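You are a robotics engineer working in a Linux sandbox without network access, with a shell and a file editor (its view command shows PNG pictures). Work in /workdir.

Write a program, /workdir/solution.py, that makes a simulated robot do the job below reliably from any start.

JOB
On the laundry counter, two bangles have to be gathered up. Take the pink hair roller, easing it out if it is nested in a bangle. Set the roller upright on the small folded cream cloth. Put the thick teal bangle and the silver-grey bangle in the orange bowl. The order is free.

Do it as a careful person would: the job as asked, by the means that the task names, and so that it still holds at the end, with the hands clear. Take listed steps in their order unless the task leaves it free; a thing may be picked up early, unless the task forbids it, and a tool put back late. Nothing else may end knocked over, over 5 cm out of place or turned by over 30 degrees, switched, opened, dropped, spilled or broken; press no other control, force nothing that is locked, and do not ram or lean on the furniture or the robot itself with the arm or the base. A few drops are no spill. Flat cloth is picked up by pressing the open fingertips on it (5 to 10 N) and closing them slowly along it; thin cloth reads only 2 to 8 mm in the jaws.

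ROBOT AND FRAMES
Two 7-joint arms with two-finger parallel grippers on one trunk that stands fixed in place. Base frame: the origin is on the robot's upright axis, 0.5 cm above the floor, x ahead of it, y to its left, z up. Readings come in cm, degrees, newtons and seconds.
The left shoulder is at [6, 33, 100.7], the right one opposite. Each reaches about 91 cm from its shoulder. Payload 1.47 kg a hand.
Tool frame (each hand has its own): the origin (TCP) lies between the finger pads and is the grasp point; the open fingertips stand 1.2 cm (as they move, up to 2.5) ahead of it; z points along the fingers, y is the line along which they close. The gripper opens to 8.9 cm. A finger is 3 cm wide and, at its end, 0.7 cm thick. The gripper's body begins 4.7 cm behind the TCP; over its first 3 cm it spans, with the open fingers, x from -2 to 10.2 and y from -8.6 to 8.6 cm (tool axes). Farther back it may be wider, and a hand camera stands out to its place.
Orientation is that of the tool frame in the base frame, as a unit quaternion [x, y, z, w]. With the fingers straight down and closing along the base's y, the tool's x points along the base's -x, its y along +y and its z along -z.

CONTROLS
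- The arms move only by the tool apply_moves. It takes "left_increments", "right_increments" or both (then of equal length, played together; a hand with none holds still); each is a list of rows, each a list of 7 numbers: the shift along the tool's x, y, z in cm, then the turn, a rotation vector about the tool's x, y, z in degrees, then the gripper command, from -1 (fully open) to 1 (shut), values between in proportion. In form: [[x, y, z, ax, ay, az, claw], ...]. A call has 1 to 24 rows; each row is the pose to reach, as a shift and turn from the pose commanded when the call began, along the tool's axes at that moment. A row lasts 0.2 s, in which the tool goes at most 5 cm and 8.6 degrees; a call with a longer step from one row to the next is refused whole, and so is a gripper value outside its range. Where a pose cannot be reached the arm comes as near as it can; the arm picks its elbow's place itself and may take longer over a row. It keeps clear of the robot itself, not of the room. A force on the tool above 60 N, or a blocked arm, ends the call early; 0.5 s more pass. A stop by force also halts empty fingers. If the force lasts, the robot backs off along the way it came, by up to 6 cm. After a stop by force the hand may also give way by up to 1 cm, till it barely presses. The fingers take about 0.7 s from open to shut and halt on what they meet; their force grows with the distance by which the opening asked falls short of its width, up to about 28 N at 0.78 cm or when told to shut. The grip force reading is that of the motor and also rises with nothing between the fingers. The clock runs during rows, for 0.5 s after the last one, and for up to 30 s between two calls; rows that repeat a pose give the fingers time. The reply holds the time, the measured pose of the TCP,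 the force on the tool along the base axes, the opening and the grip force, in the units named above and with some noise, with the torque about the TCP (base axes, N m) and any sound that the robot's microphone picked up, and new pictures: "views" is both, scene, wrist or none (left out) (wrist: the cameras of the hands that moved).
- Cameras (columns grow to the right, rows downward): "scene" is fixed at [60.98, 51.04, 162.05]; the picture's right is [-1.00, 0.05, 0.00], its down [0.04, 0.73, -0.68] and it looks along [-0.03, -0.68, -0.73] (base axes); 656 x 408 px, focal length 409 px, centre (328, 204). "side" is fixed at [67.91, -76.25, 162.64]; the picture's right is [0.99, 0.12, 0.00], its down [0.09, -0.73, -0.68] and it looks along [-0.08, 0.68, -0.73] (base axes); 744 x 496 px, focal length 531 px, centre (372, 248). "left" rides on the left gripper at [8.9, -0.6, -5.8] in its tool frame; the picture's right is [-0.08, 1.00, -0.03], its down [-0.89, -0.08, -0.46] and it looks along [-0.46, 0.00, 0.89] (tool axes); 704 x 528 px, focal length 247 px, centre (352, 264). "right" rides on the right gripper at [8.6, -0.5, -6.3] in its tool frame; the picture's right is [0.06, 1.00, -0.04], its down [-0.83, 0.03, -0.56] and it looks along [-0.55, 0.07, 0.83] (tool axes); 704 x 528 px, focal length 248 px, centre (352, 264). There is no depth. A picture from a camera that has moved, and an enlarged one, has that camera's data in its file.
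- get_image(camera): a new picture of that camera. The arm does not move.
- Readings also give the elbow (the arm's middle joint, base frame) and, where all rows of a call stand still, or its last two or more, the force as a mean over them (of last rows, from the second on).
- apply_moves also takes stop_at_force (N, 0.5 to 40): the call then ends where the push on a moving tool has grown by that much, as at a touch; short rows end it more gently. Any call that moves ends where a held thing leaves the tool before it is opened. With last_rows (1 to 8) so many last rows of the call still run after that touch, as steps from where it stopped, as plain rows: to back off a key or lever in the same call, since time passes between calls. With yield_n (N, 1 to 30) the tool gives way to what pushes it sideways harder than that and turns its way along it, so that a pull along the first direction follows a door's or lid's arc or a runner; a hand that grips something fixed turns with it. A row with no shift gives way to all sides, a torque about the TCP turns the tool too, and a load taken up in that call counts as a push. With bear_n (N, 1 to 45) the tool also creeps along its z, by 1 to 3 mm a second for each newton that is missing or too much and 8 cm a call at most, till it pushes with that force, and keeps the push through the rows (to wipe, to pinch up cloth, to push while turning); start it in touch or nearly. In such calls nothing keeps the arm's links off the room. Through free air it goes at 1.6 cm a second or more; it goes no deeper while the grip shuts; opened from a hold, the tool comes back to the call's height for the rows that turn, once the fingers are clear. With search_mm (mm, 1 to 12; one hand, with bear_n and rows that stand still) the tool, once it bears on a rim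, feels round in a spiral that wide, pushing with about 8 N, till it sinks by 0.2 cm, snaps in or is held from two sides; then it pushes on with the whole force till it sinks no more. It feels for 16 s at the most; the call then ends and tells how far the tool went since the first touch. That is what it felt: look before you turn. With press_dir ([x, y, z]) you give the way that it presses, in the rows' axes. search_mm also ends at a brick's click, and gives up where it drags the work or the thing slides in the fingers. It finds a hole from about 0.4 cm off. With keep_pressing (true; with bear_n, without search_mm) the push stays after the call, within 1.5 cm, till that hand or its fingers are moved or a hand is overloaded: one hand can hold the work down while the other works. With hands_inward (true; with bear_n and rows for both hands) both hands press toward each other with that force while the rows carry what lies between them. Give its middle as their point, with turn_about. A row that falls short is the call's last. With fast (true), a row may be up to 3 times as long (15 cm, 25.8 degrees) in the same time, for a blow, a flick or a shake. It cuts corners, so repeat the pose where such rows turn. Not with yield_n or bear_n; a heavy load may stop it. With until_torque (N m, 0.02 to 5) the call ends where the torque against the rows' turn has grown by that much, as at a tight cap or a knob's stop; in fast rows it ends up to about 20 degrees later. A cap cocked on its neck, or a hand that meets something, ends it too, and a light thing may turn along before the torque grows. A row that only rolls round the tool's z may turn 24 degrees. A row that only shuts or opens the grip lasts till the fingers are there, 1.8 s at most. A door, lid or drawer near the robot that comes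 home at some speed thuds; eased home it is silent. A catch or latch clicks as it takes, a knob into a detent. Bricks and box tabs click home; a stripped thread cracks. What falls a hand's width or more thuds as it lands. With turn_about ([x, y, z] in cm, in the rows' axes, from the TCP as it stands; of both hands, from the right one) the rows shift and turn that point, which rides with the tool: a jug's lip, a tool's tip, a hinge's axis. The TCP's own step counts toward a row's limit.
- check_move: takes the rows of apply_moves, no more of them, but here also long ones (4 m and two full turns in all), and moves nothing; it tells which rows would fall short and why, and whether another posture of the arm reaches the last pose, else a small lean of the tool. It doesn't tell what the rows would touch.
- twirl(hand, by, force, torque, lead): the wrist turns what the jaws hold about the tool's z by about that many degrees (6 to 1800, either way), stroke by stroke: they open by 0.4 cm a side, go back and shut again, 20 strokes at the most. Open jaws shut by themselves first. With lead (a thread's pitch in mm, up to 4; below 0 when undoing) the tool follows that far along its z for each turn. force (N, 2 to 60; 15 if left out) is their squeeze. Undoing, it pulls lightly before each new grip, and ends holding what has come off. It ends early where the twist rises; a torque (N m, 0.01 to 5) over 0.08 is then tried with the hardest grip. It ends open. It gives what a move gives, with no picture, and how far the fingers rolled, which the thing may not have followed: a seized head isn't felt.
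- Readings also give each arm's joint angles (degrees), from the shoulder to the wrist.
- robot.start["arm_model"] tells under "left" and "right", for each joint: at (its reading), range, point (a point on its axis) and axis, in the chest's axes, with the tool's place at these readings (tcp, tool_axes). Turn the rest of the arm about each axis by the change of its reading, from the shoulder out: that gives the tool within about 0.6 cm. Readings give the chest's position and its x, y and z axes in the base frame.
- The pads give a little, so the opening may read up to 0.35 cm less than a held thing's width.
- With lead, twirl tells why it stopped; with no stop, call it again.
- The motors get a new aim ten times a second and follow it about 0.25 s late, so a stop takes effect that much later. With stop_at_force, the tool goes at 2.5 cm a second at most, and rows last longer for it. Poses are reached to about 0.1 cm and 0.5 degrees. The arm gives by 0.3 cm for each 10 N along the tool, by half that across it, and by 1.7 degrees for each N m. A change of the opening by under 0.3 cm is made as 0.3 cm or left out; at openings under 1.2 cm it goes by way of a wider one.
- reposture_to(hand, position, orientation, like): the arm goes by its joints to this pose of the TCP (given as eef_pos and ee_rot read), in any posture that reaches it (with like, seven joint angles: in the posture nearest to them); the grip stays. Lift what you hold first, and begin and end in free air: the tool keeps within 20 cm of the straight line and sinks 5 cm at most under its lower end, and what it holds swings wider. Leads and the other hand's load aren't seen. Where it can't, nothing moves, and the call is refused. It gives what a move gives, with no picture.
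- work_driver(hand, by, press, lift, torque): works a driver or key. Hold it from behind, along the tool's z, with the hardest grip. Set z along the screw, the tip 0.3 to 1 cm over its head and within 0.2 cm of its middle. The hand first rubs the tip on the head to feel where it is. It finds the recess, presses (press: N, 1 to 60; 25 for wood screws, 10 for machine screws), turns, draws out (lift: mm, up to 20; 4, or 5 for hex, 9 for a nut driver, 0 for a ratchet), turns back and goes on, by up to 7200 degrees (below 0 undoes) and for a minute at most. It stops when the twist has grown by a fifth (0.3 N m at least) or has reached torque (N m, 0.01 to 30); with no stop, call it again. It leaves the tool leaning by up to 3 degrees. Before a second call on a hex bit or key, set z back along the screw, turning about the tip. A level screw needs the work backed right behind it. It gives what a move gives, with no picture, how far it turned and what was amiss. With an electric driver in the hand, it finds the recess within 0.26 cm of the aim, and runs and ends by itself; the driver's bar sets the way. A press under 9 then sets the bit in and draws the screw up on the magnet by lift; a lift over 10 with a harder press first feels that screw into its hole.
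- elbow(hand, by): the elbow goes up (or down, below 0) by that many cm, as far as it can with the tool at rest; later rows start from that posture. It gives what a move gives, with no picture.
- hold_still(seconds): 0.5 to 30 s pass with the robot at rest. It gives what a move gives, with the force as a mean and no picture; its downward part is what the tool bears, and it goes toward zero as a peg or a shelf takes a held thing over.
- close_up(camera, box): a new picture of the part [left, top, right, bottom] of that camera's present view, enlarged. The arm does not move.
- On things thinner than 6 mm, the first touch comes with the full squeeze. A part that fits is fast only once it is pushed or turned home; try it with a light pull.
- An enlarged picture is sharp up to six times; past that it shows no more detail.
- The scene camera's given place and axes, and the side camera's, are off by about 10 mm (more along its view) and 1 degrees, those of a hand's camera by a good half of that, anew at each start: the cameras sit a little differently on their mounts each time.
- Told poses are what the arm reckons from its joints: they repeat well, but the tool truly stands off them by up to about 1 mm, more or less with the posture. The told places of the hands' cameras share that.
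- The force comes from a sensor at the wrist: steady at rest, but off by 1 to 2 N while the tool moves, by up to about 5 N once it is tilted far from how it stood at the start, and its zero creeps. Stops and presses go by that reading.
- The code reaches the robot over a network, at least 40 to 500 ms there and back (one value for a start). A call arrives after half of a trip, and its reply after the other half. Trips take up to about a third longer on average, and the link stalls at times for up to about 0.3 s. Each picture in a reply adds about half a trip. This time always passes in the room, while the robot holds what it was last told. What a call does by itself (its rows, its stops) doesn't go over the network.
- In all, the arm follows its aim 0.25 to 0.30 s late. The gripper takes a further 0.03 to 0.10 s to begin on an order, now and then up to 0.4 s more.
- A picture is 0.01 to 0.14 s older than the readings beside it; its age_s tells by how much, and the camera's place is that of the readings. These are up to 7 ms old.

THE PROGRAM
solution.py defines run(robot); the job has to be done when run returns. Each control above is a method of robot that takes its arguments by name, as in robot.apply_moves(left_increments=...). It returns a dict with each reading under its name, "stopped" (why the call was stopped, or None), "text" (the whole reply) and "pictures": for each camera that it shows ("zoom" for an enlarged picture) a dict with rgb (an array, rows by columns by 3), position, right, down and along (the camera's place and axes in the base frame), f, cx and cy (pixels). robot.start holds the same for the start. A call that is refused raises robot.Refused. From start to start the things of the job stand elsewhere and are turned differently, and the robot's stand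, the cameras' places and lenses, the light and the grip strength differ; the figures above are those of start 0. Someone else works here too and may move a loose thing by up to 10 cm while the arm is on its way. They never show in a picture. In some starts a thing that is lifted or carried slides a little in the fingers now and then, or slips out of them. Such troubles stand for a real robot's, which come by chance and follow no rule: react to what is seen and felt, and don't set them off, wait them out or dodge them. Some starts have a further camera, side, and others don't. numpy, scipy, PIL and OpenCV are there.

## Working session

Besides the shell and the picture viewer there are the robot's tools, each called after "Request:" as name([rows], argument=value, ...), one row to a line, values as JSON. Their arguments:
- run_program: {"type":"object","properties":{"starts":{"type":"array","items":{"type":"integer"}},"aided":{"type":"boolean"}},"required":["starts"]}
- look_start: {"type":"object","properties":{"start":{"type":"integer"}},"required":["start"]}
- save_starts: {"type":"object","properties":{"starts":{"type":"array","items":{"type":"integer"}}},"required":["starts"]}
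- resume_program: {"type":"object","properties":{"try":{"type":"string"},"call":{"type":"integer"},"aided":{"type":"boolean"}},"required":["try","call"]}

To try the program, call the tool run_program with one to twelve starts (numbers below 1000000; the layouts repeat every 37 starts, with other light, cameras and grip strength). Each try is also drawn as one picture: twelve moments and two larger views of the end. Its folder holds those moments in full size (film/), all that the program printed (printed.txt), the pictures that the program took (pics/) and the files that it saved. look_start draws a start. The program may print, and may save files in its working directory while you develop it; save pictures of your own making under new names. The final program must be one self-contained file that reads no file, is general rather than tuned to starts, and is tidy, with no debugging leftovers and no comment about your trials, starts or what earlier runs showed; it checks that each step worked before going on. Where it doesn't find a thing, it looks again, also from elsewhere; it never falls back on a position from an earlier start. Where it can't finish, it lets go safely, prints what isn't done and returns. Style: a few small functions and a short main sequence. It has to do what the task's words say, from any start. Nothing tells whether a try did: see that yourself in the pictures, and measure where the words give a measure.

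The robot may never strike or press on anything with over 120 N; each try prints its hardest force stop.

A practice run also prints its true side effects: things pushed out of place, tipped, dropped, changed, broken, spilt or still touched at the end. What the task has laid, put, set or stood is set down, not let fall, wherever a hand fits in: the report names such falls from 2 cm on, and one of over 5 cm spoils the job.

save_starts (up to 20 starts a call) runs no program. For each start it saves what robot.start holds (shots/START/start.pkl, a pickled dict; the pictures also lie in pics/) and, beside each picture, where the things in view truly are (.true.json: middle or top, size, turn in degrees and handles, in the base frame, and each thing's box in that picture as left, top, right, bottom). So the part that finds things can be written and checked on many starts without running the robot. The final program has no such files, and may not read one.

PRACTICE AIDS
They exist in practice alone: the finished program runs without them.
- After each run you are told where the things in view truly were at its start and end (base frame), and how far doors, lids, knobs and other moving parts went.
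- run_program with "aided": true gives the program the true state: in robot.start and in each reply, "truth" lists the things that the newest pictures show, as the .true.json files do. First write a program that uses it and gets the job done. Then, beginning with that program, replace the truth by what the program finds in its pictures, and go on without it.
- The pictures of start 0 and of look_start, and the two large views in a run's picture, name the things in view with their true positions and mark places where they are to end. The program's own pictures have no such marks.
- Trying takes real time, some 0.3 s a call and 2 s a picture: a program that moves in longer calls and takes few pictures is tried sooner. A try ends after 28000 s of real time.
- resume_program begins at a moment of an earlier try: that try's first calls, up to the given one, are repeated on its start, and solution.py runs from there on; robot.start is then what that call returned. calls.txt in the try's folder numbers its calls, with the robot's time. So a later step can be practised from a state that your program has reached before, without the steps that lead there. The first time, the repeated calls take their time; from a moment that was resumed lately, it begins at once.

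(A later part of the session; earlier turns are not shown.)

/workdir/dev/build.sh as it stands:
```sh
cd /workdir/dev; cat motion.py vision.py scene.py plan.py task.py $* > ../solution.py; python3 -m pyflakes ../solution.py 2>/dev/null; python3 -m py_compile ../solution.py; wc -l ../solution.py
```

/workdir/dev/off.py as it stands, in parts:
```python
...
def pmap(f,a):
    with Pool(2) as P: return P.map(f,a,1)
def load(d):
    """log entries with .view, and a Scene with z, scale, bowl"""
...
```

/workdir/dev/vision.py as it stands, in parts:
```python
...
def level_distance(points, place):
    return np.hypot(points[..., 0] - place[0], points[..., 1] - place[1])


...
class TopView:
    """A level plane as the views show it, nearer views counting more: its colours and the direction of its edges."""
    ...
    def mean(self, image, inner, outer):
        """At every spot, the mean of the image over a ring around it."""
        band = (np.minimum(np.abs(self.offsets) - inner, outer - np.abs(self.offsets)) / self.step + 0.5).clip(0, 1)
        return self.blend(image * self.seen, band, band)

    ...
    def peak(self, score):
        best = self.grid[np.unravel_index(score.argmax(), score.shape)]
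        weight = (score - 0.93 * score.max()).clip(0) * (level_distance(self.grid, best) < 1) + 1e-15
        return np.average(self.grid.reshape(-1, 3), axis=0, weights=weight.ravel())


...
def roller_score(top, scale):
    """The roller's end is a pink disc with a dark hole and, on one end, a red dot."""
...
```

```bash
cd /workdir/dev && for f in task dbg drop cfg ed off sum t; do [ -f $f.py ] && { echo "#### $f"; cat $f.py; }; done
```

```text
#### task


# ---------------------------------------------------------------- getting about

def route(scene, hand, at, axes, limit, z):
    """The way to a pose with the hand drawn in to a distance from its shoulder and raised to z, and its cost."""
    def via(point, turned):
        moved = point - heading(hand.bearing(point)) * max(0, level_distance(point, hand.shoulder) - limit)
        return hand.within_reach(moved + max(0, z - point[2]) * UP, turned, ARM_LENGTH + 0.3), turned

    poses = [(hand.at, hand.axes), via(hand.at, hand.axes), via(at, axes), (at, axes)]
    posts, worst = np.reshape(scene.posts(), (-1, 7)) + [0, 0, 0, 0, 1.5, 1.5, 0], 0
    for (start, start_axes), (end, end_axes) in zip(poses, poses[1:]):
        turn = Rotation.from_matrix(start_axes.T @ end_axes).as_rotvec()
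        for part in np.linspace(0, 1, 20):
            pose = start + part * (end - start), start_axes @ Rotation.from_rotvec(part * turn).as_matrix()
            worst = max(worst, intrusion(posts, hand.body(*pose, hand.opening)))
    return Plan(cost=worst - limit / 200 + z / 2000, poses=poses[1:])


def travel(scene, hand, at, axes):
    """Goes to a pose by the best way past the things. A load stays low where it can, so that a slip does least harm."""
    heights = (0, scene.rim + 6, scene.rim + 9) if scene.z else (0,)
    way = cheapest(route(scene, hand, at, axes, limit, z) for limit in (99, 76, 70, 64, 58, 52) for z in heights
                   if z == 0 or z > min(at[2], hand.at[2]))
    for point, turned in way.poses:
        if np.linalg.norm(point - hand.at) > 0.4 or np.abs(turned - hand.axes).max() > 0.02:
            hand.move(point, turned, 2 if hand.taken else 4.5)


def park(scene, hand):
    try:
        travel(scene, hand, *hand.station(*PARKED))
    except OutOfReach:
        hand.unfold()


def bring(scene, hand, at, axes):
    """Takes a hand to a pose over the counter, with the other one parked."""
    for other in scene.hands:
        if other is not hand:
            park(scene, other)
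    try:
        travel(scene, hand, at, axes)
    except OutOfReach:
        park(scene, hand)
        hand.unfold()
        travel(scene, hand, at, axes)


def survey(scene):
    """Looks over the counter with both hands, each time from somewhat other places."""
    views, turn = [], (0, 8, -8)[scene.surveys % 3]
    scene.surveys += 1
    for hand in scene.hands:
        hand.asked = FULL_OPEN
        for bearing, *rest in LOOKOUTS:
            bring(scene, hand, *hand.station(bearing + turn, *rest))
            views.append(hand.look())
    scene.learn(views)


def overlook(scene, name, back=10):
    """A view of a thing from above and before it, by the hand that holds something or else by the nearer one."""
    place = scene.place(name)
    hand = min(scene.hands, key=lambda hand: (not hand.serves(place), not hand.taken, level_distance(place, hand.at)))
    distance, yaw = level_distance(place, hand.shoulder), hand.bearing(place)
    back = min(back, distance - 34)
    axes = orient(yaw, np.clip(25 + 2 * back, 15, 55))
    bring(scene, hand, hand.within_reach(np.r_[place[:2], scene.rim + 11] - back * heading(yaw), axes), axes)
    return hand.look()


def relocate(scene, name, view):
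    """Finds a thing near its known place, in this view or in one from further back."""
    if not scene.spot(name, view) and not scene.spot(name, overlook(scene, name, 17)):
        scene.mistaken.append((name, scene.places.pop(name)))
        scene.stale = True
        raise Trouble(f"the {NAMES[name]} is not where it was seen")


def approach(scene, name, planner):
    """Brings a hand over a thing, planning anew until the thing and the bowl show where the plan has them."""
    for _ in range(5):
        plan, planned, bowl = planner(), scene.place(name), scene.place("bowl")
        if plan.cost > 14:
            relocate(scene, name, overlook(scene, name))
            if level_distance(scene.places[name], planned) < 1:
                break
            continue
        bring(scene, plan.hand, plan.hover, plan.axes)
        view = plan.hand.look()
        scene.spot("bowl", view)
        relocate(scene, name, view)
        shift = scene.places[name] - planned
        if np.linalg.norm(shift) < (2 if name == "cloth" else 0.4) and level_distance(scene.places["bowl"], bowl) < 1:
            if name != "cloth":
                plan.at, plan.near = plan.at + shift, plan.near + shift
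            bring(scene, plan.hand, plan.hover, plan.axes)
            return plan
    raise Trouble(f"there is no clear way to the {NAMES[name]}")


# ---------------------------------------------------------------- the job

def take(scene, name, planner):
    """Picks a thing up and returns the hand that holds it."""
    plan = approach(scene, name, planner)
    hand = plan.hand
    hand.grip(plan.opening, 2)
    hand.move(plan.near, stop_at_force=5)
    view, known = hand.look(), dict(scene.places)
    scene.spot("bowl", view)
    if not scene.spot(name, view) or scene.shift_since(known) > 0.9:
        raise Trouble(f"the {NAMES[name]} or the bowl has moved")
    if name == "roller":
        hand.move(plan.at, step=0.5, stop_at_force=4)
        width = 2 * ROLLER_RADIUS * scene.scale
    else:
        if not hand.touch(plan.at - 1.2 * UP) or hand.at[2] > plan.at[2] + 0.6:
            raise Trouble(f"the fingers did not meet the counter at the {NAMES[name]}")
        width = 2 * BANGLES[name][1] * scene.scale
    plan.at = hand.at
    hand.grip(0)
    if not width - 0.6 < hand.opening < width + 0.9:
        raise Trouble(f"the grip missed the {NAMES[name]}")
    hand.taken = plan
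    del scene.places[name]
    hand.move(plan.near, step=0.5)
    return hand


def set_down(hand, plan, slack):
    """Lowers what a hand holds till it touches or is slack under the plan's pose, lets go of it and leaves."""
    hand.move(plan.near, stop_at_force=4)
    if hand.opening < EMPTY:
        raise Trouble(f"the {hand.side} hand has lost its load")
    hand.touch(plan.at - slack * UP)
    hand.taken = None
    hand.grip(plan.opening)
    hand.move(plan.near, step=0.6)
    hand.move(plan.top, step=2)


def stand_roller(scene, name):
    if scene.holder() or not scene.on_cloth(scene.place(name)):
        hand = scene.holder() or take(scene, name, lambda: plan_roller_move(scene, scene.hands))
        set_down(hand, approach(scene, "cloth", lambda: plan_roller(scene, hand, scene.cloth_top(), hand.taken.tilt)), 1.5)
        scene.places[name] = scene.cloth_top()
    view = overlook(scene, "cloth")
    relocate(scene, "cloth", view)
    relocate(scene, name, view)
    if not scene.on_cloth(scene.place(name)):
        raise Trouble("the roller does not stand on the cloth")


def stow_bangle(scene, name):
    if scene.holder() or name in scene.places:
        hand = scene.holder() or take(scene, name, lambda: plan_bangle_move(scene, scene.hands, name))
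        set_down(hand, approach(scene, "bowl", lambda: plan_lay(scene, hand, name, hand.taken.load)), 0)
        if scene.in_bowl(name, hand.look()):
            return
    view = overlook(scene, "bowl", 7)
    if not scene.spot("bowl", view) or not scene.in_bowl(name, view):
        scene.stale = True
        raise Trouble(f"the {NAMES[name]} does not show in the bowl")


def back_off(scene):
    """After trouble: finds out whether a hand still holds its load, and raises it clear of the things."""
    for hand in scene.hands:
        if hand.taken:
            hand.grip(0)
            if hand.opening < EMPTY:
                hand.taken = None
        if not hand.taken and hand.asked == 0:
            hand.grip(hand.opening + 1.5)
        if scene.z is not None and hand.at[2] < scene.rim + 2:
            hand.move(hand.within_reach(hand.at + 2.5 * UP, hand.axes), step=0.6)
            hand.move(hand.within_reach(way_out(hand.at, hand.axes, scene.rim + 9), hand.axes), step=2)


def put_back(scene):
    for hand in scene.hands:
        if hand.taken:
            bring(scene, hand, hand.taken.top, hand.taken.axes)
            set_down(hand, hand.taken, 0.3)


def persist(scene, step, name):
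    """Tries a step until it has worked, a few times at most, and tells whether it has."""
    troubled = False
    for _ in range(ATTEMPTS):
        try:
            if troubled:
                back_off(scene)
            if scene.stale:
                put_back(scene)
                survey(scene)
            step(scene, name)
            return True
        except (Trouble, scene.hands[0].robot.Refused) as trouble:
            print("Trouble:", trouble)
            troubled = True
    return False


def clear_hands(scene):
    try:
        back_off(scene)
        put_back(scene)
        for hand in scene.hands:
            travel(scene, hand, *hand.station(*PARKED))
    except (Trouble, scene.hands[0].robot.Refused) as trouble:
        print("The hands could not be parked:", trouble)


def run(robot):
    scene = Scene([Hand(robot, "left"), Hand(robot, "right")])
    for hand in sorted(scene.hands, key=lambda hand: -hand.outward * hand.at[1]):
        hand.unfold()
    done = {}
    for step, name in ((stand_roller, "roller"), (stow_bangle, "teal"), (stow_bangle, "silver"), (stand_roller, "roller")):
        done[name] = persist(scene, step, name)
        if not done[name]:
            clear_hands(scene)
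    clear_hands(scene)
    for name, worked in done.items():
        print(f"The {NAMES[name]} is {'in its place' if worked else 'NOT in its place'}.")
#### dbg


# ---- dev-only tracing
import json, sys, time, traceback
LOG, TRUE, LAST, TR = [], {}, {}, open('trace.txt', 'w', buffering=1)
np.set_printoptions(suppress=True, precision=2, linewidth=200, legacy='1.25')
def tr(*a): print(*a, file=TR)
def named(things):
    out = {}
    for t in things:
        n = t['name']
        if n == 'bangle': n = 'teal' if t['size'][2] / t['size'][0] > 0.2 else 'silver'
        out[{'hair roller': 'roller', 'polishing cloth': 'cloth', 'drip bowl': 'bowl'}.get(n, n)] = t
    return out
def where(): return '/'.join(f.name for f in traceback.extract_stack() if f.name in ('survey', 'take', 'approach', 'set_down', 'overlook', 'back_off', 'put_back', 'touch', 'grip', 'travel', 'clear_hands'))
def wrap(owner, name):
    def deco(f):
        if owner is None: old = globals()[name]; globals()[name] = lambda *a, **k: f(old, *a, **k)
        else: old = getattr(owner, name); setattr(owner, name, lambda *a, **k: f(old, *a, **k))
    return deco
@wrap(Hand, 'note')
def _(old, self, reply):
    r = old(self, reply); s = self.side
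    tr("   ", s[0], "t", reply["time"], where(), self.at, "w", self.opening, "F", reply[s + "_ft_force"], "q", np.round(reply[s + "_joint angles"]).astype(int), (r or "")[:130], {k: v for k, v in reply.items() if not k.startswith(("left", "right", "chest", "t", "pictures", "stopped", "arm_model"))} or "")
    T = named(reply.get('truth', [])); TRUE.update(T)
    for k, t in T.items():
        if 'tilt' not in t or 'socks' in k or 'caps' in k or 'pod' in k or k in ('flannel', 'lid'): continue
        c = np.array(t['centre']); rel = (c - self.at) @ self.axes
        if k in LAST and np.linalg.norm(c - LAST[k][0]) > .25 and np.linalg.norm(rel - LAST[k][1]) > .25:
            tr('      moved', k, LAST[k][0], '->', c, 'tilt', t['tilt'], 'in tool', LAST[k][1].round(1), '->', rel.round(1))
        LAST[k] = c, rel
    return r
@wrap(Hand, 'look')
def _(old, hand):
    r = hand.robot.get_image(camera=hand.side); TRUE.update(named(r.get('truth', [])))
    p = dict(r['pictures'][hand.side]); p.pop('rgb')
    LOG.append(dict(tag=where(), side=hand.side, at=hand.at.tolist(), axes=hand.axes.tolist(), opening=hand.opening, truth=dict(TRUE), loads=[x.tolist() for x in hand.loads()], mount=hand.mount.tolist(), tint=hand.tint.tolist(), uses=[], cam={k: np.asarray(v).tolist() for k, v in p.items()}))
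    return View(hand, r['pictures'][hand.side])
def err(name, p): return (np.array(p[:2]) - TRUE[name]['centre'][:2]) if name in TRUE else ''
@wrap(Scene, 'search')
def _(old, self, name, views, *a):
    p, q = old(self, name, views, *a); tr('  search', name, len(views), where(), p, 'score %.2f' % q, 'err', err(name, p)); LOG[-1]['uses'].append(name); return p, q
@wrap(None, 'fit_bowl')
def _(old, views, *a):
    p, q = old(views, *a)
    if len(views) > 1: tr('  search bowl', len(views), where(), p, 'score %.2f' % q, 'err', err('bowl', p), TRUE.get('bowl', {}).get('foot_top_z'))
    return p, q
@wrap(Scene, 'spot')
def _(old, self, name, view):
    r = old(self, name, view)
    if name == 'bowl' and r: tr('  search bowl 1', where(), self.places[name], 'score 1', 'err', err('bowl', self.places[name])); LOG[-1]['uses'].append('bowl')
    return r
@wrap(Scene, 'in_bowl')
def _(old, self, name, view):
    r = old(self, name, view); tr('  in_bowl', name, r); LOG[-1]['uses'].append('in_' + name); return r
@wrap(Scene, 'learn')
def _(old, self, views):
    t = time.process_time(); old(self, views); tr('  learn %.1fs' % (time.process_time() - t), [(round(c[0]), round(c[1]), c[3]) for c in self.clutter], [h.mount for h in self.hands])
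    for e in LOG[-len(views):]:
        h = self.hands[e['side'] == 'right']; e['mount'], e['tint'], e['z'], e['scale'], e['clutter'] = h.mount.tolist(), h.tint.tolist(), self.z, self.scale, self.clutter
@wrap(None, 'approach')
def _(old, scene, name, planner):
    p = old(scene, name, planner); a = p.axes; tilt = np.degrees(np.arccos(-a[2, 2])); yaw = np.degrees(np.arctan2(a[1, 2], a[0, 2]))
    tr('  plan', name, p.hand.side, 'cost %.1f tilt %.0f turn %.0f roll %.0f' % (p.cost, tilt, yaw - p.hand.bearing(p.at), Rotation.from_matrix(orient(yaw, tilt).T @ a).as_rotvec(degrees=True)[2]), p.at); return p
@wrap(Trouble, '__init__')
def _(old, self, text): old(self, text); tr('  TROUBLE', text)
@wrap(None, 'run')
def _(old, robot):
    try: old(robot)
    finally: json.dump(LOG, open('log.json', 'w'))
#### drop


# ---- dev-only: lets things fall on purpose, to exercise the recovery
DROPPED = set()
@wrap(None, 'travel')
def _(old, scene, hand, at, axes):
    if hand.taken:
        n = 'roller' if len(hand.taken.load) > 20 else 'teal' if hand.taken.opening > 2 + 1.2 * scene.scale else 'silver'
        if n not in DROPPED and n in DROP:
            DROPPED.add(n); rng = np.random.default_rng(int(abs(scene.z) * 1e4) + len(DROPPED)); f = rng.uniform(.3, .7)
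            if n == 'roller':
                old(scene, hand, hand.at + f * (at - hand.at), hand.axes)
                R = Rotation.from_rotvec(heading(hand.bearing(hand.at) + rng.uniform(-60, 240)) * TIP, degrees=True).as_matrix()
                hand.glide(hand.within_reach(hand.at - 2.5 * UP * (TIP > 0), R @ hand.axes), R @ hand.axes, 2)
            else:
                p = hand.at + f * (at - hand.at); old(scene, hand, hand.within_reach(np.r_[p[:2], at[2]], axes), axes)
            tr('  TROUBLE dropping', n)
            hand.play([[0, 0, 0, 0, 0, 0, -.4]] * 5); hand.play([[0, 0, -4, 0, 0, 0, -.4]]); hand.grip(0)
            raise Trouble('test drop')
    old(scene, hand, at, axes)
#### cfg
DROP, TIP = ('roller','teal','silver'), 36
@wrap(None, 'persist')
def _(old, scene, step, name):
    global ATTEMPTS
    ATTEMPTS = 3 if name == 'roller' else 8
    if name == 'roller' and 'silver' in DROPPED: return True
    r = old(scene, step, name)
    if name == 'roller' and TRUE['roller']['centre'][2] > 50:
        c = np.r_[TRUE['roller']['centre'][:2], scene.z]; h = min(scene.hands, key=lambda h: level_distance(c, h.shoulder)); tr(TRUE['roller'])
        p = plan_visit(h, scene.posts(), c + 3 * UP - 2 * heading(h.bearing(c)), orient(h.bearing(c), 50), 4.8, 2.5, scene.rim + 6)
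        bring(scene, h, p.top, p.axes); h.look(); LOG[-1]['tag'] = 'fallen'; scene.stale = False
    return r
#### ed
def sub(f,*pairs):
    s=open('/workdir/dev/'+f).read()
    for a,b in pairs:
        assert s.count(a)==1,(f,a,s.count(a))
        s=s.replace(a,b)
    open('/workdir/dev/'+f,'w').write(s)
def between(f,a,b,new):
    s=open('/workdir/dev/'+f).read();i=s.index(a);j=s.index(b,i) if b else len(s)
    open('/workdir/dev/'+f,'w').write(s[:i]+new+s[j:])
#### off
"""offline helpers"""
import glob,pickle,os,sys,time
from data import *
exec(''.join(open('/workdir/dev/%s.py'%n).read() for n in ('motion','vision','scene','plan')))
from multiprocessing import Pool
np.set_printoptions(precision=2,suppress=True,linewidth=200,legacy='1.25')
cv2.setNumThreads(1)
def runs(pat='*'): return [d for d in sorted(glob.glob('/workdir/runs/'+pat)) if os.path.exists(d+'/log.json') and d>'/workdir/runs/006']
def pmap(f,a):
    with Pool(2) as P: return P.map(f,a,1)
def load(d):
    """log entries with .view, and a Scene with z, scale, bowl"""
    L=load_run(d);H={s:Plan(mount=np.zeros(6),tint=np.zeros(2),side=s,loads=lambda:[],shoulder=np.array([6,33*k,100.7])) for s,k in (('left',1),('right',-1))}
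    def view(e):
        h=H[e['side']];h.at,h.axes,h.opening=e['at'],e['axes'],e['opening'];h.loads=lambda:[np.array(x) for x in e.get('loads',[])];return View(h,pic(e))
    f=d+'/cache.pkl'
    if not os.path.exists(f):
        n=12 if L[11]['tag']=='survey' else 10;vs=[view(e) for e in L[:n]]
        for own in (vs[:n//2],vs[n//2:]):
            own[0].hand.mount=calibrate(own);balance_colours(own,level_grid((50,-60),(95,60),1,88.7))
        b,_=find_bowl(vs)
        for own in (vs[:n//2],vs[n//2:]): balance_colours(own,level_grid(b-26,b+[12,26,0,0],1,b[2]))
        pickle.dump(({s:(h.mount,h.tint) for s,h in H.items()},b),open(f,'wb'))
    c,b=pickle.load(open(f,'rb'))
    for s in H: H[s].mount,H[s].tint=c[s]
    S=Scene(list(H.values()));S.z,S.scale=b[2:];S.places['bowl']=b[:3]
    return L,view,S
#### sum
"""summary of traced runs"""
import sys,glob,re,os
for d in sorted(sum([glob.glob('/workdir/runs/'+p) for p in sys.argv[1:]],[]),key=lambda d:(d[14:17],int(d.split('start')[1].split('_')[0]))):
    T=open(d+'/trace.txt').read().split('\n');low={};plans=[];notes=[];t=0;fm=0
    for l in T:
        m=re.match(r'  search (\w+) (\d+) .*score (\S+) err (?:\[\s*(\S+)\s+([^\s\]]+))?',l)
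        if m:
            k=m[1][0].upper() if m[2]!='1' else m[1][0];low[k]=min(low.get(k,9),float(m[3]))
            if m[4] and max(abs(float(m[4])),abs(float(m[5])))>(.35 if m[2]=='1' else .8): notes.append('err %s %s,%s q%s'%(k,m[4],m[5],m[3]))
        m=re.match(r'  plan (\w+) (\w+) cost (\S+) tilt (\S+)',l)
        if m: plans.append(m[2][0]+m[3]+'/'+m[4])
        if 'TROUBLE' in l or l.endswith('False'): notes.append(l.strip()[:110])
        m=re.match(r'    \w t (\S+) .* F \[(.*?)\]',l)
        if m: t=float(m[1]);fm=max(fm,sum(float(x)**2 for x in m[2].split(','))**.5)
        m=re.match(r'      moved (.*?) \[(.*?)\] -> \[(.*?)\] tilt (\S+) in tool \[(.*?)\] -> \[(.*?)\]',l)
        if m:
            import numpy as np
            a,b,c,e=[np.array(m[i].split(),float) for i in (2,3,5,6)];dd=min(np.linalg.norm(a-b),np.linalg.norm(c-e))
            if m[1] not in ('teal','silver') or dd>1.6 or np.linalg.norm(a-b)>3: notes.append('mv %s %.1f t%s'%(m[1],dd,m[4]))
    n=int(d.split('start')[1].split('_')[0])
    print(n,'L%d'%(n%37),'%.0fs'%t,'F%.0f'%fm,' '.join('%s%d'%(k,v*100) for k,v in low.items() if v<.75),'|',' '.join(plans),'|','; '.join(notes))
#### t
from off import *
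def pinkness(top):
    red,blue=(cv2.GaussianBlur(a,(0,0),.15/top.step) for a in (top.red,top.blue))
    return (1.7-np.hypot(red-.06,blue-.11)/.075).clip(0,1)
def rs(top,scale):
    radius = np.abs(top.offsets) / scale + 1e-9
    band = np.exp(-((radius - ROLLER_HOLE) / 0.15) ** 2)
    hole = top.blend(top.slopes, band * top.offsets / scale / radius, band)
    pink = top.mean(pinkness(top), 0.8 * scale, 1.4 * scale)
    dot = cv2.dilate(top.mean(top.red, -1, 0.35) - top.mean(top.red, 0.6, 1), np.uint8(np.abs(radius - 1.18) < 0.2))
    b=(0.4 * top.circle(ROLLER_RADIUS * scale, 0.2) + 0.5 * hole) * (0.3 + 1.75 * pink).clip(0,1)
    return b*(1.2+dot.clip(0,.3)),b*1.2,pink
def fs(top,scale):
    p=pinkness(top)
    return (top.mean(p,-1,1.2*scale)*2*(top.mean(p,-1,3.3*scale)-2*top.mean(p,4.2*scale,5.5*scale))).clip(0)
def job(f):
    n,k,t,s,c=pickle.load(open(f,'rb'));tops=[TopView.__new__(TopView) for _ in t]
    for a,b in zip(tops,t): a.__dict__=b
    top=tops[0];D=level_distance(top.grid,c);ok=level_distance(top.grid,(0,0))>40
    a,b,p=rs(top,s);g=fs(tops[1],s);j=(a*(D<.6)).argmax()
    return n,k,[a[D<.6].max(),b[D<.6].max(),p.flat[j],a[ok&(D>1.5)].max(),g[D<3].max(),g[ok&(D>5)].max(),*(top.peak(g*(D<3))-c)[:2]]
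R=pmap(job,sorted(glob.glob('/tmp/rol_*')))
print('stand, nodot, pink, rival, fallen, rival, err')
for k in sorted({r[1] for r in R}):
    E=np.array([r[2] for r in R if r[1]==k]);print(k,len(E));print(np.percentile(E,[0,50,100],axis=0))
```

```bash
cd /workdir/dev && sh build.sh && cat mk_roller.py data.py && ls /tmp/rol_* | wc -l && python3 - <<'E'
import pickle,glob
s=pickle.load(open('/workdir/shots/0/start.pkl','rb'))
print(s['arm_model']['left']['range'])
E
for n in 2019 2025 2027 2028; do grep -h "'name': 'hair roller'" /workdir/runs/011*$n*/trace.txt | cut -c1-400; done; nproc; free -g
```

```text
879 ../solution.py
from off import *
def job(d):
    L,view,S=load(d);s=S.scale;out=[];n=12 if L[11]['tag']=='survey' else 10;ns=0
    for i,e in enumerate(L):
        if 'roller' not in e['truth']: continue
        T=e['truth']['roller'];c=np.array(T['centre']);u=e.get('uses',[]);z=S.z+(1.2*s if T['foot_top_z'][0]>S.z+.6 else 0)
        if e['tag']=='survey' and u:
            ns+=1
            if ns>3: continue
            vs=[view(x) for x in L[i-n+1:i+1]];a=(*WORK_AREA,.25);k='survey'
        elif (e['tag'] in ('fallen',) or 'roller' in u) and level_distance(c,e['at'])<30: vs=[view(e)];a=(c-17,c+17,.125);k=e['tag']
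        else: continue
        tops=[TopView(vs,*a,z+h*s) for h in (6,1.6)]
        for top in tops:
            for a in ('light','red','blue','seen','grid'): setattr(top,a,getattr(top,a).astype(np.float32))
            for a in ('slopes','edges'): setattr(top,a,getattr(top,a).astype(np.complex64))
        f='/tmp/rol_%s_%d.pkl'%(d[14:],i);pickle.dump((d[14:]+':%d'%i,k+('_gone' if c[2]<50 else '_lying' if T['tilt']>45 else ''),[t.__dict__ for t in tops],s,c),open(f,'wb'))
pmap(job,runs('008*')+runs('009*200[0-3]')+runs('01[01]*'))
import json,glob,cv2,numpy as np,os
def load_run(d):
    L=json.load(open(d+'/log.json'))
    f=[x for x in sorted(glob.glob(d+'/pics/*.png')) if not os.path.basename(x).startswith('000')]
    for e,x in zip(L,f):
        e['file']=x; e['at']=np.array(e['at']); e['axes']=np.array(e['axes'])
        e['cam']={k:np.array(v) if isinstance(v,list) else v for k,v in e['cam'].items()}
    return L[:len(f)]
def pic(e):
    return dict(e['cam'],rgb=cv2.imread(e['file'])[...,::-1].copy())
153
[[-175.0, 175.0], [-116.0, 118.0], [-175.0, 175.0], [-3.0, 181.0], [-175.0, 175.0], [-95.0, 178.0], [-175.0, 175.0]]
{'name': 'hair roller', 'centre': [59.1, 12.0, 82.7], 'size': [3.0, 3.0, 5.6], 'yaw': 115.0, 'tilt': 90, 'foot_top_z': [80.8, 84.6]}
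{'name': 'hair roller', 'centre': [56.8, 18.7, 85.7], 'size': [3.1, 3.1, 5.7], 'yaw': -132.0, 'tilt': 90, 'foot_top_z': [83.8, 87.7]}
{'name': 'hair roller', 'centre': [56.2, -20.3, 94.9], 'size': [3.3, 3.3, 6.3], 'yaw': 143.0, 'tilt': 78, 'foot_top_z': [92.0, 97.9]}
{'name': 'hair roller', 'centre': [71.5, 1.5, 84.2], 'size': [3.0, 3.0, 5.7], 'yaw': 36.0, 'tilt': 90, 'foot_top_z': [82.2, 86.2]}
2
               total        used        free      shared  buff/cache   available
Mem:               3           0           2           0           0           3
Swap:              0           0           0
```

```bash
cd /workdir/dev && cat > t.py <<'E'
from off import *
def pinkness(top):
    red,blue=(cv2.GaussianBlur(a,(0,0),.15/top.step) for a in (top.red,top.blue))
    return (1.7-np.hypot(red-.06,blue-.11)/.075).clip(0,1)
def fs(top,scale):
    p=pinkness(top)
    return (top.mean(p,-1,1.2*scale)*2*(top.mean(p,-1,3.3*scale)-2*top.mean(p,4.2*scale,5.5*scale))).clip(0)
def job(f):
    n,k,t,s,c=pickle.load(open(f,'rb'));tops=[TopView.__new__(TopView) for _ in t]
    for a,b in zip(tops,t): a.__dict__=b
    top=tops[0];D=level_distance(top.grid,c);ok=level_distance(top.grid,(0,0))>40
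    a=roller_score(top,s);g=fs(tops[1],s);im=None
    if 'lying' in k:
        top=tops[1];pk=top.peak(g*(D<3));w=pinkness(top)*(level_distance(top.grid,pk)<4.5*s)
        off=(top.grid-pk)@[1,1j,0];ang=np.angle((w*off**2).sum())/2
        i,j=np.unravel_index(level_distance(top.grid,pk).argmin(),D.shape);r=int(6/top.step)
        G=top.light-(top.red+top.blue)/3;rgb=np.exp(np.dstack([G+top.blue,G,G+top.red]))-8
        im=np.vstack([cv2.resize(x[i-r:i+r+1,j-r:j+r+1].clip(0,255).astype(np.uint8),(160,160)) for x in (rgb,np.dstack([w*255]*3))])
        d=np.array([np.sin(ang),np.cos(ang)])*70;cv2.line(im,tuple((80-d).astype(int).tolist()),tuple((80+d).astype(int).tolist()),(0,0,0),1)
    return n,k,[a[D<.6].max() if 'lying' not in k and 'gone' not in k else 0,a[ok&(D>(1.5 if 'lying' not in k else 0))].max(),(g*(D<3)).max(),g[ok&(D>5)].max()],im
R=pmap(job,sorted(glob.glob('/tmp/rol_*')))
print('stand, rival, fallen, rival')
for k in sorted({r[1] for r in R}):
    E=np.array([r[2] for r in R if r[1]==k]);print(k,len(E));print(np.percentile(E,[0,10,50,90,100],axis=0).T)
ims=[r[3] for r in R if r[3] is not None];print(len(ims));ims+=[ims[0]*0]*(-len(ims)%8)
cv2.imwrite('m1.jpg',np.vstack([np.hstack(ims[i:i+8]) for i in range(0,len(ims),8)]))
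E
python3 t.py
```

```text
stand, rival, fallen, rival
fallen 2
[[0.91 0.92 0.96 1.   1.01]
 [0.25 0.26 0.29 0.31 0.32]
 [0.5  0.51 0.56 0.6  0.61]
 [0.02 0.02 0.03 0.03 0.03]]
fallen_lying 4
[[0.   0.   0.   0.   0.  ]
 [0.23 0.24 0.28 0.33 0.35]
 [0.85 0.85 0.91 1.   1.02]
 [0.07 0.08 0.13 0.32 0.38]]
overlook 42
[[0.61 0.71 0.76 0.92 1.01]
 [0.2  0.23 0.28 0.33 0.37]
 [0.5  0.58 0.68 0.83 0.99]
 [0.   0.01 0.05 0.26 0.61]]
survey 32
[[0.61 0.81 0.94 1.04 1.07]
 [0.21 0.22 0.28 0.44 0.49]
 [0.24 0.27 0.56 0.71 0.91]
 [0.05 0.06 0.13 0.39 0.49]]
survey_gone 2
[[0.   0.   0.   0.   0.  ]
 [0.28 0.28 0.28 0.28 0.28]
 [0.   0.   0.   0.   0.  ]
 [0.04 0.04 0.04 0.04 0.04]]
survey_lying 8
[[0.   0.   0.   0.   0.  ]
 [0.2  0.23 0.29 0.41 0.45]
 [0.59 0.71 0.89 1.03 1.07]
 [0.08 0.12 0.14 0.19 0.28]]
take 31
[[0.66 0.76 0.86 0.97 1.05]
 [0.23 0.27 0.38 0.4  0.43]
 [0.43 0.57 0.78 1.03 1.15]
 [0.01 0.03 0.08 0.38 1.24]]
take/approach 32
[[0.94 1.07 1.09 1.11 1.12]
 [0.25 0.28 0.33 0.37 0.39]
 [0.   0.14 0.32 0.4  0.44]
 [0.01 0.04 0.1  0.38 0.92]]
12
```

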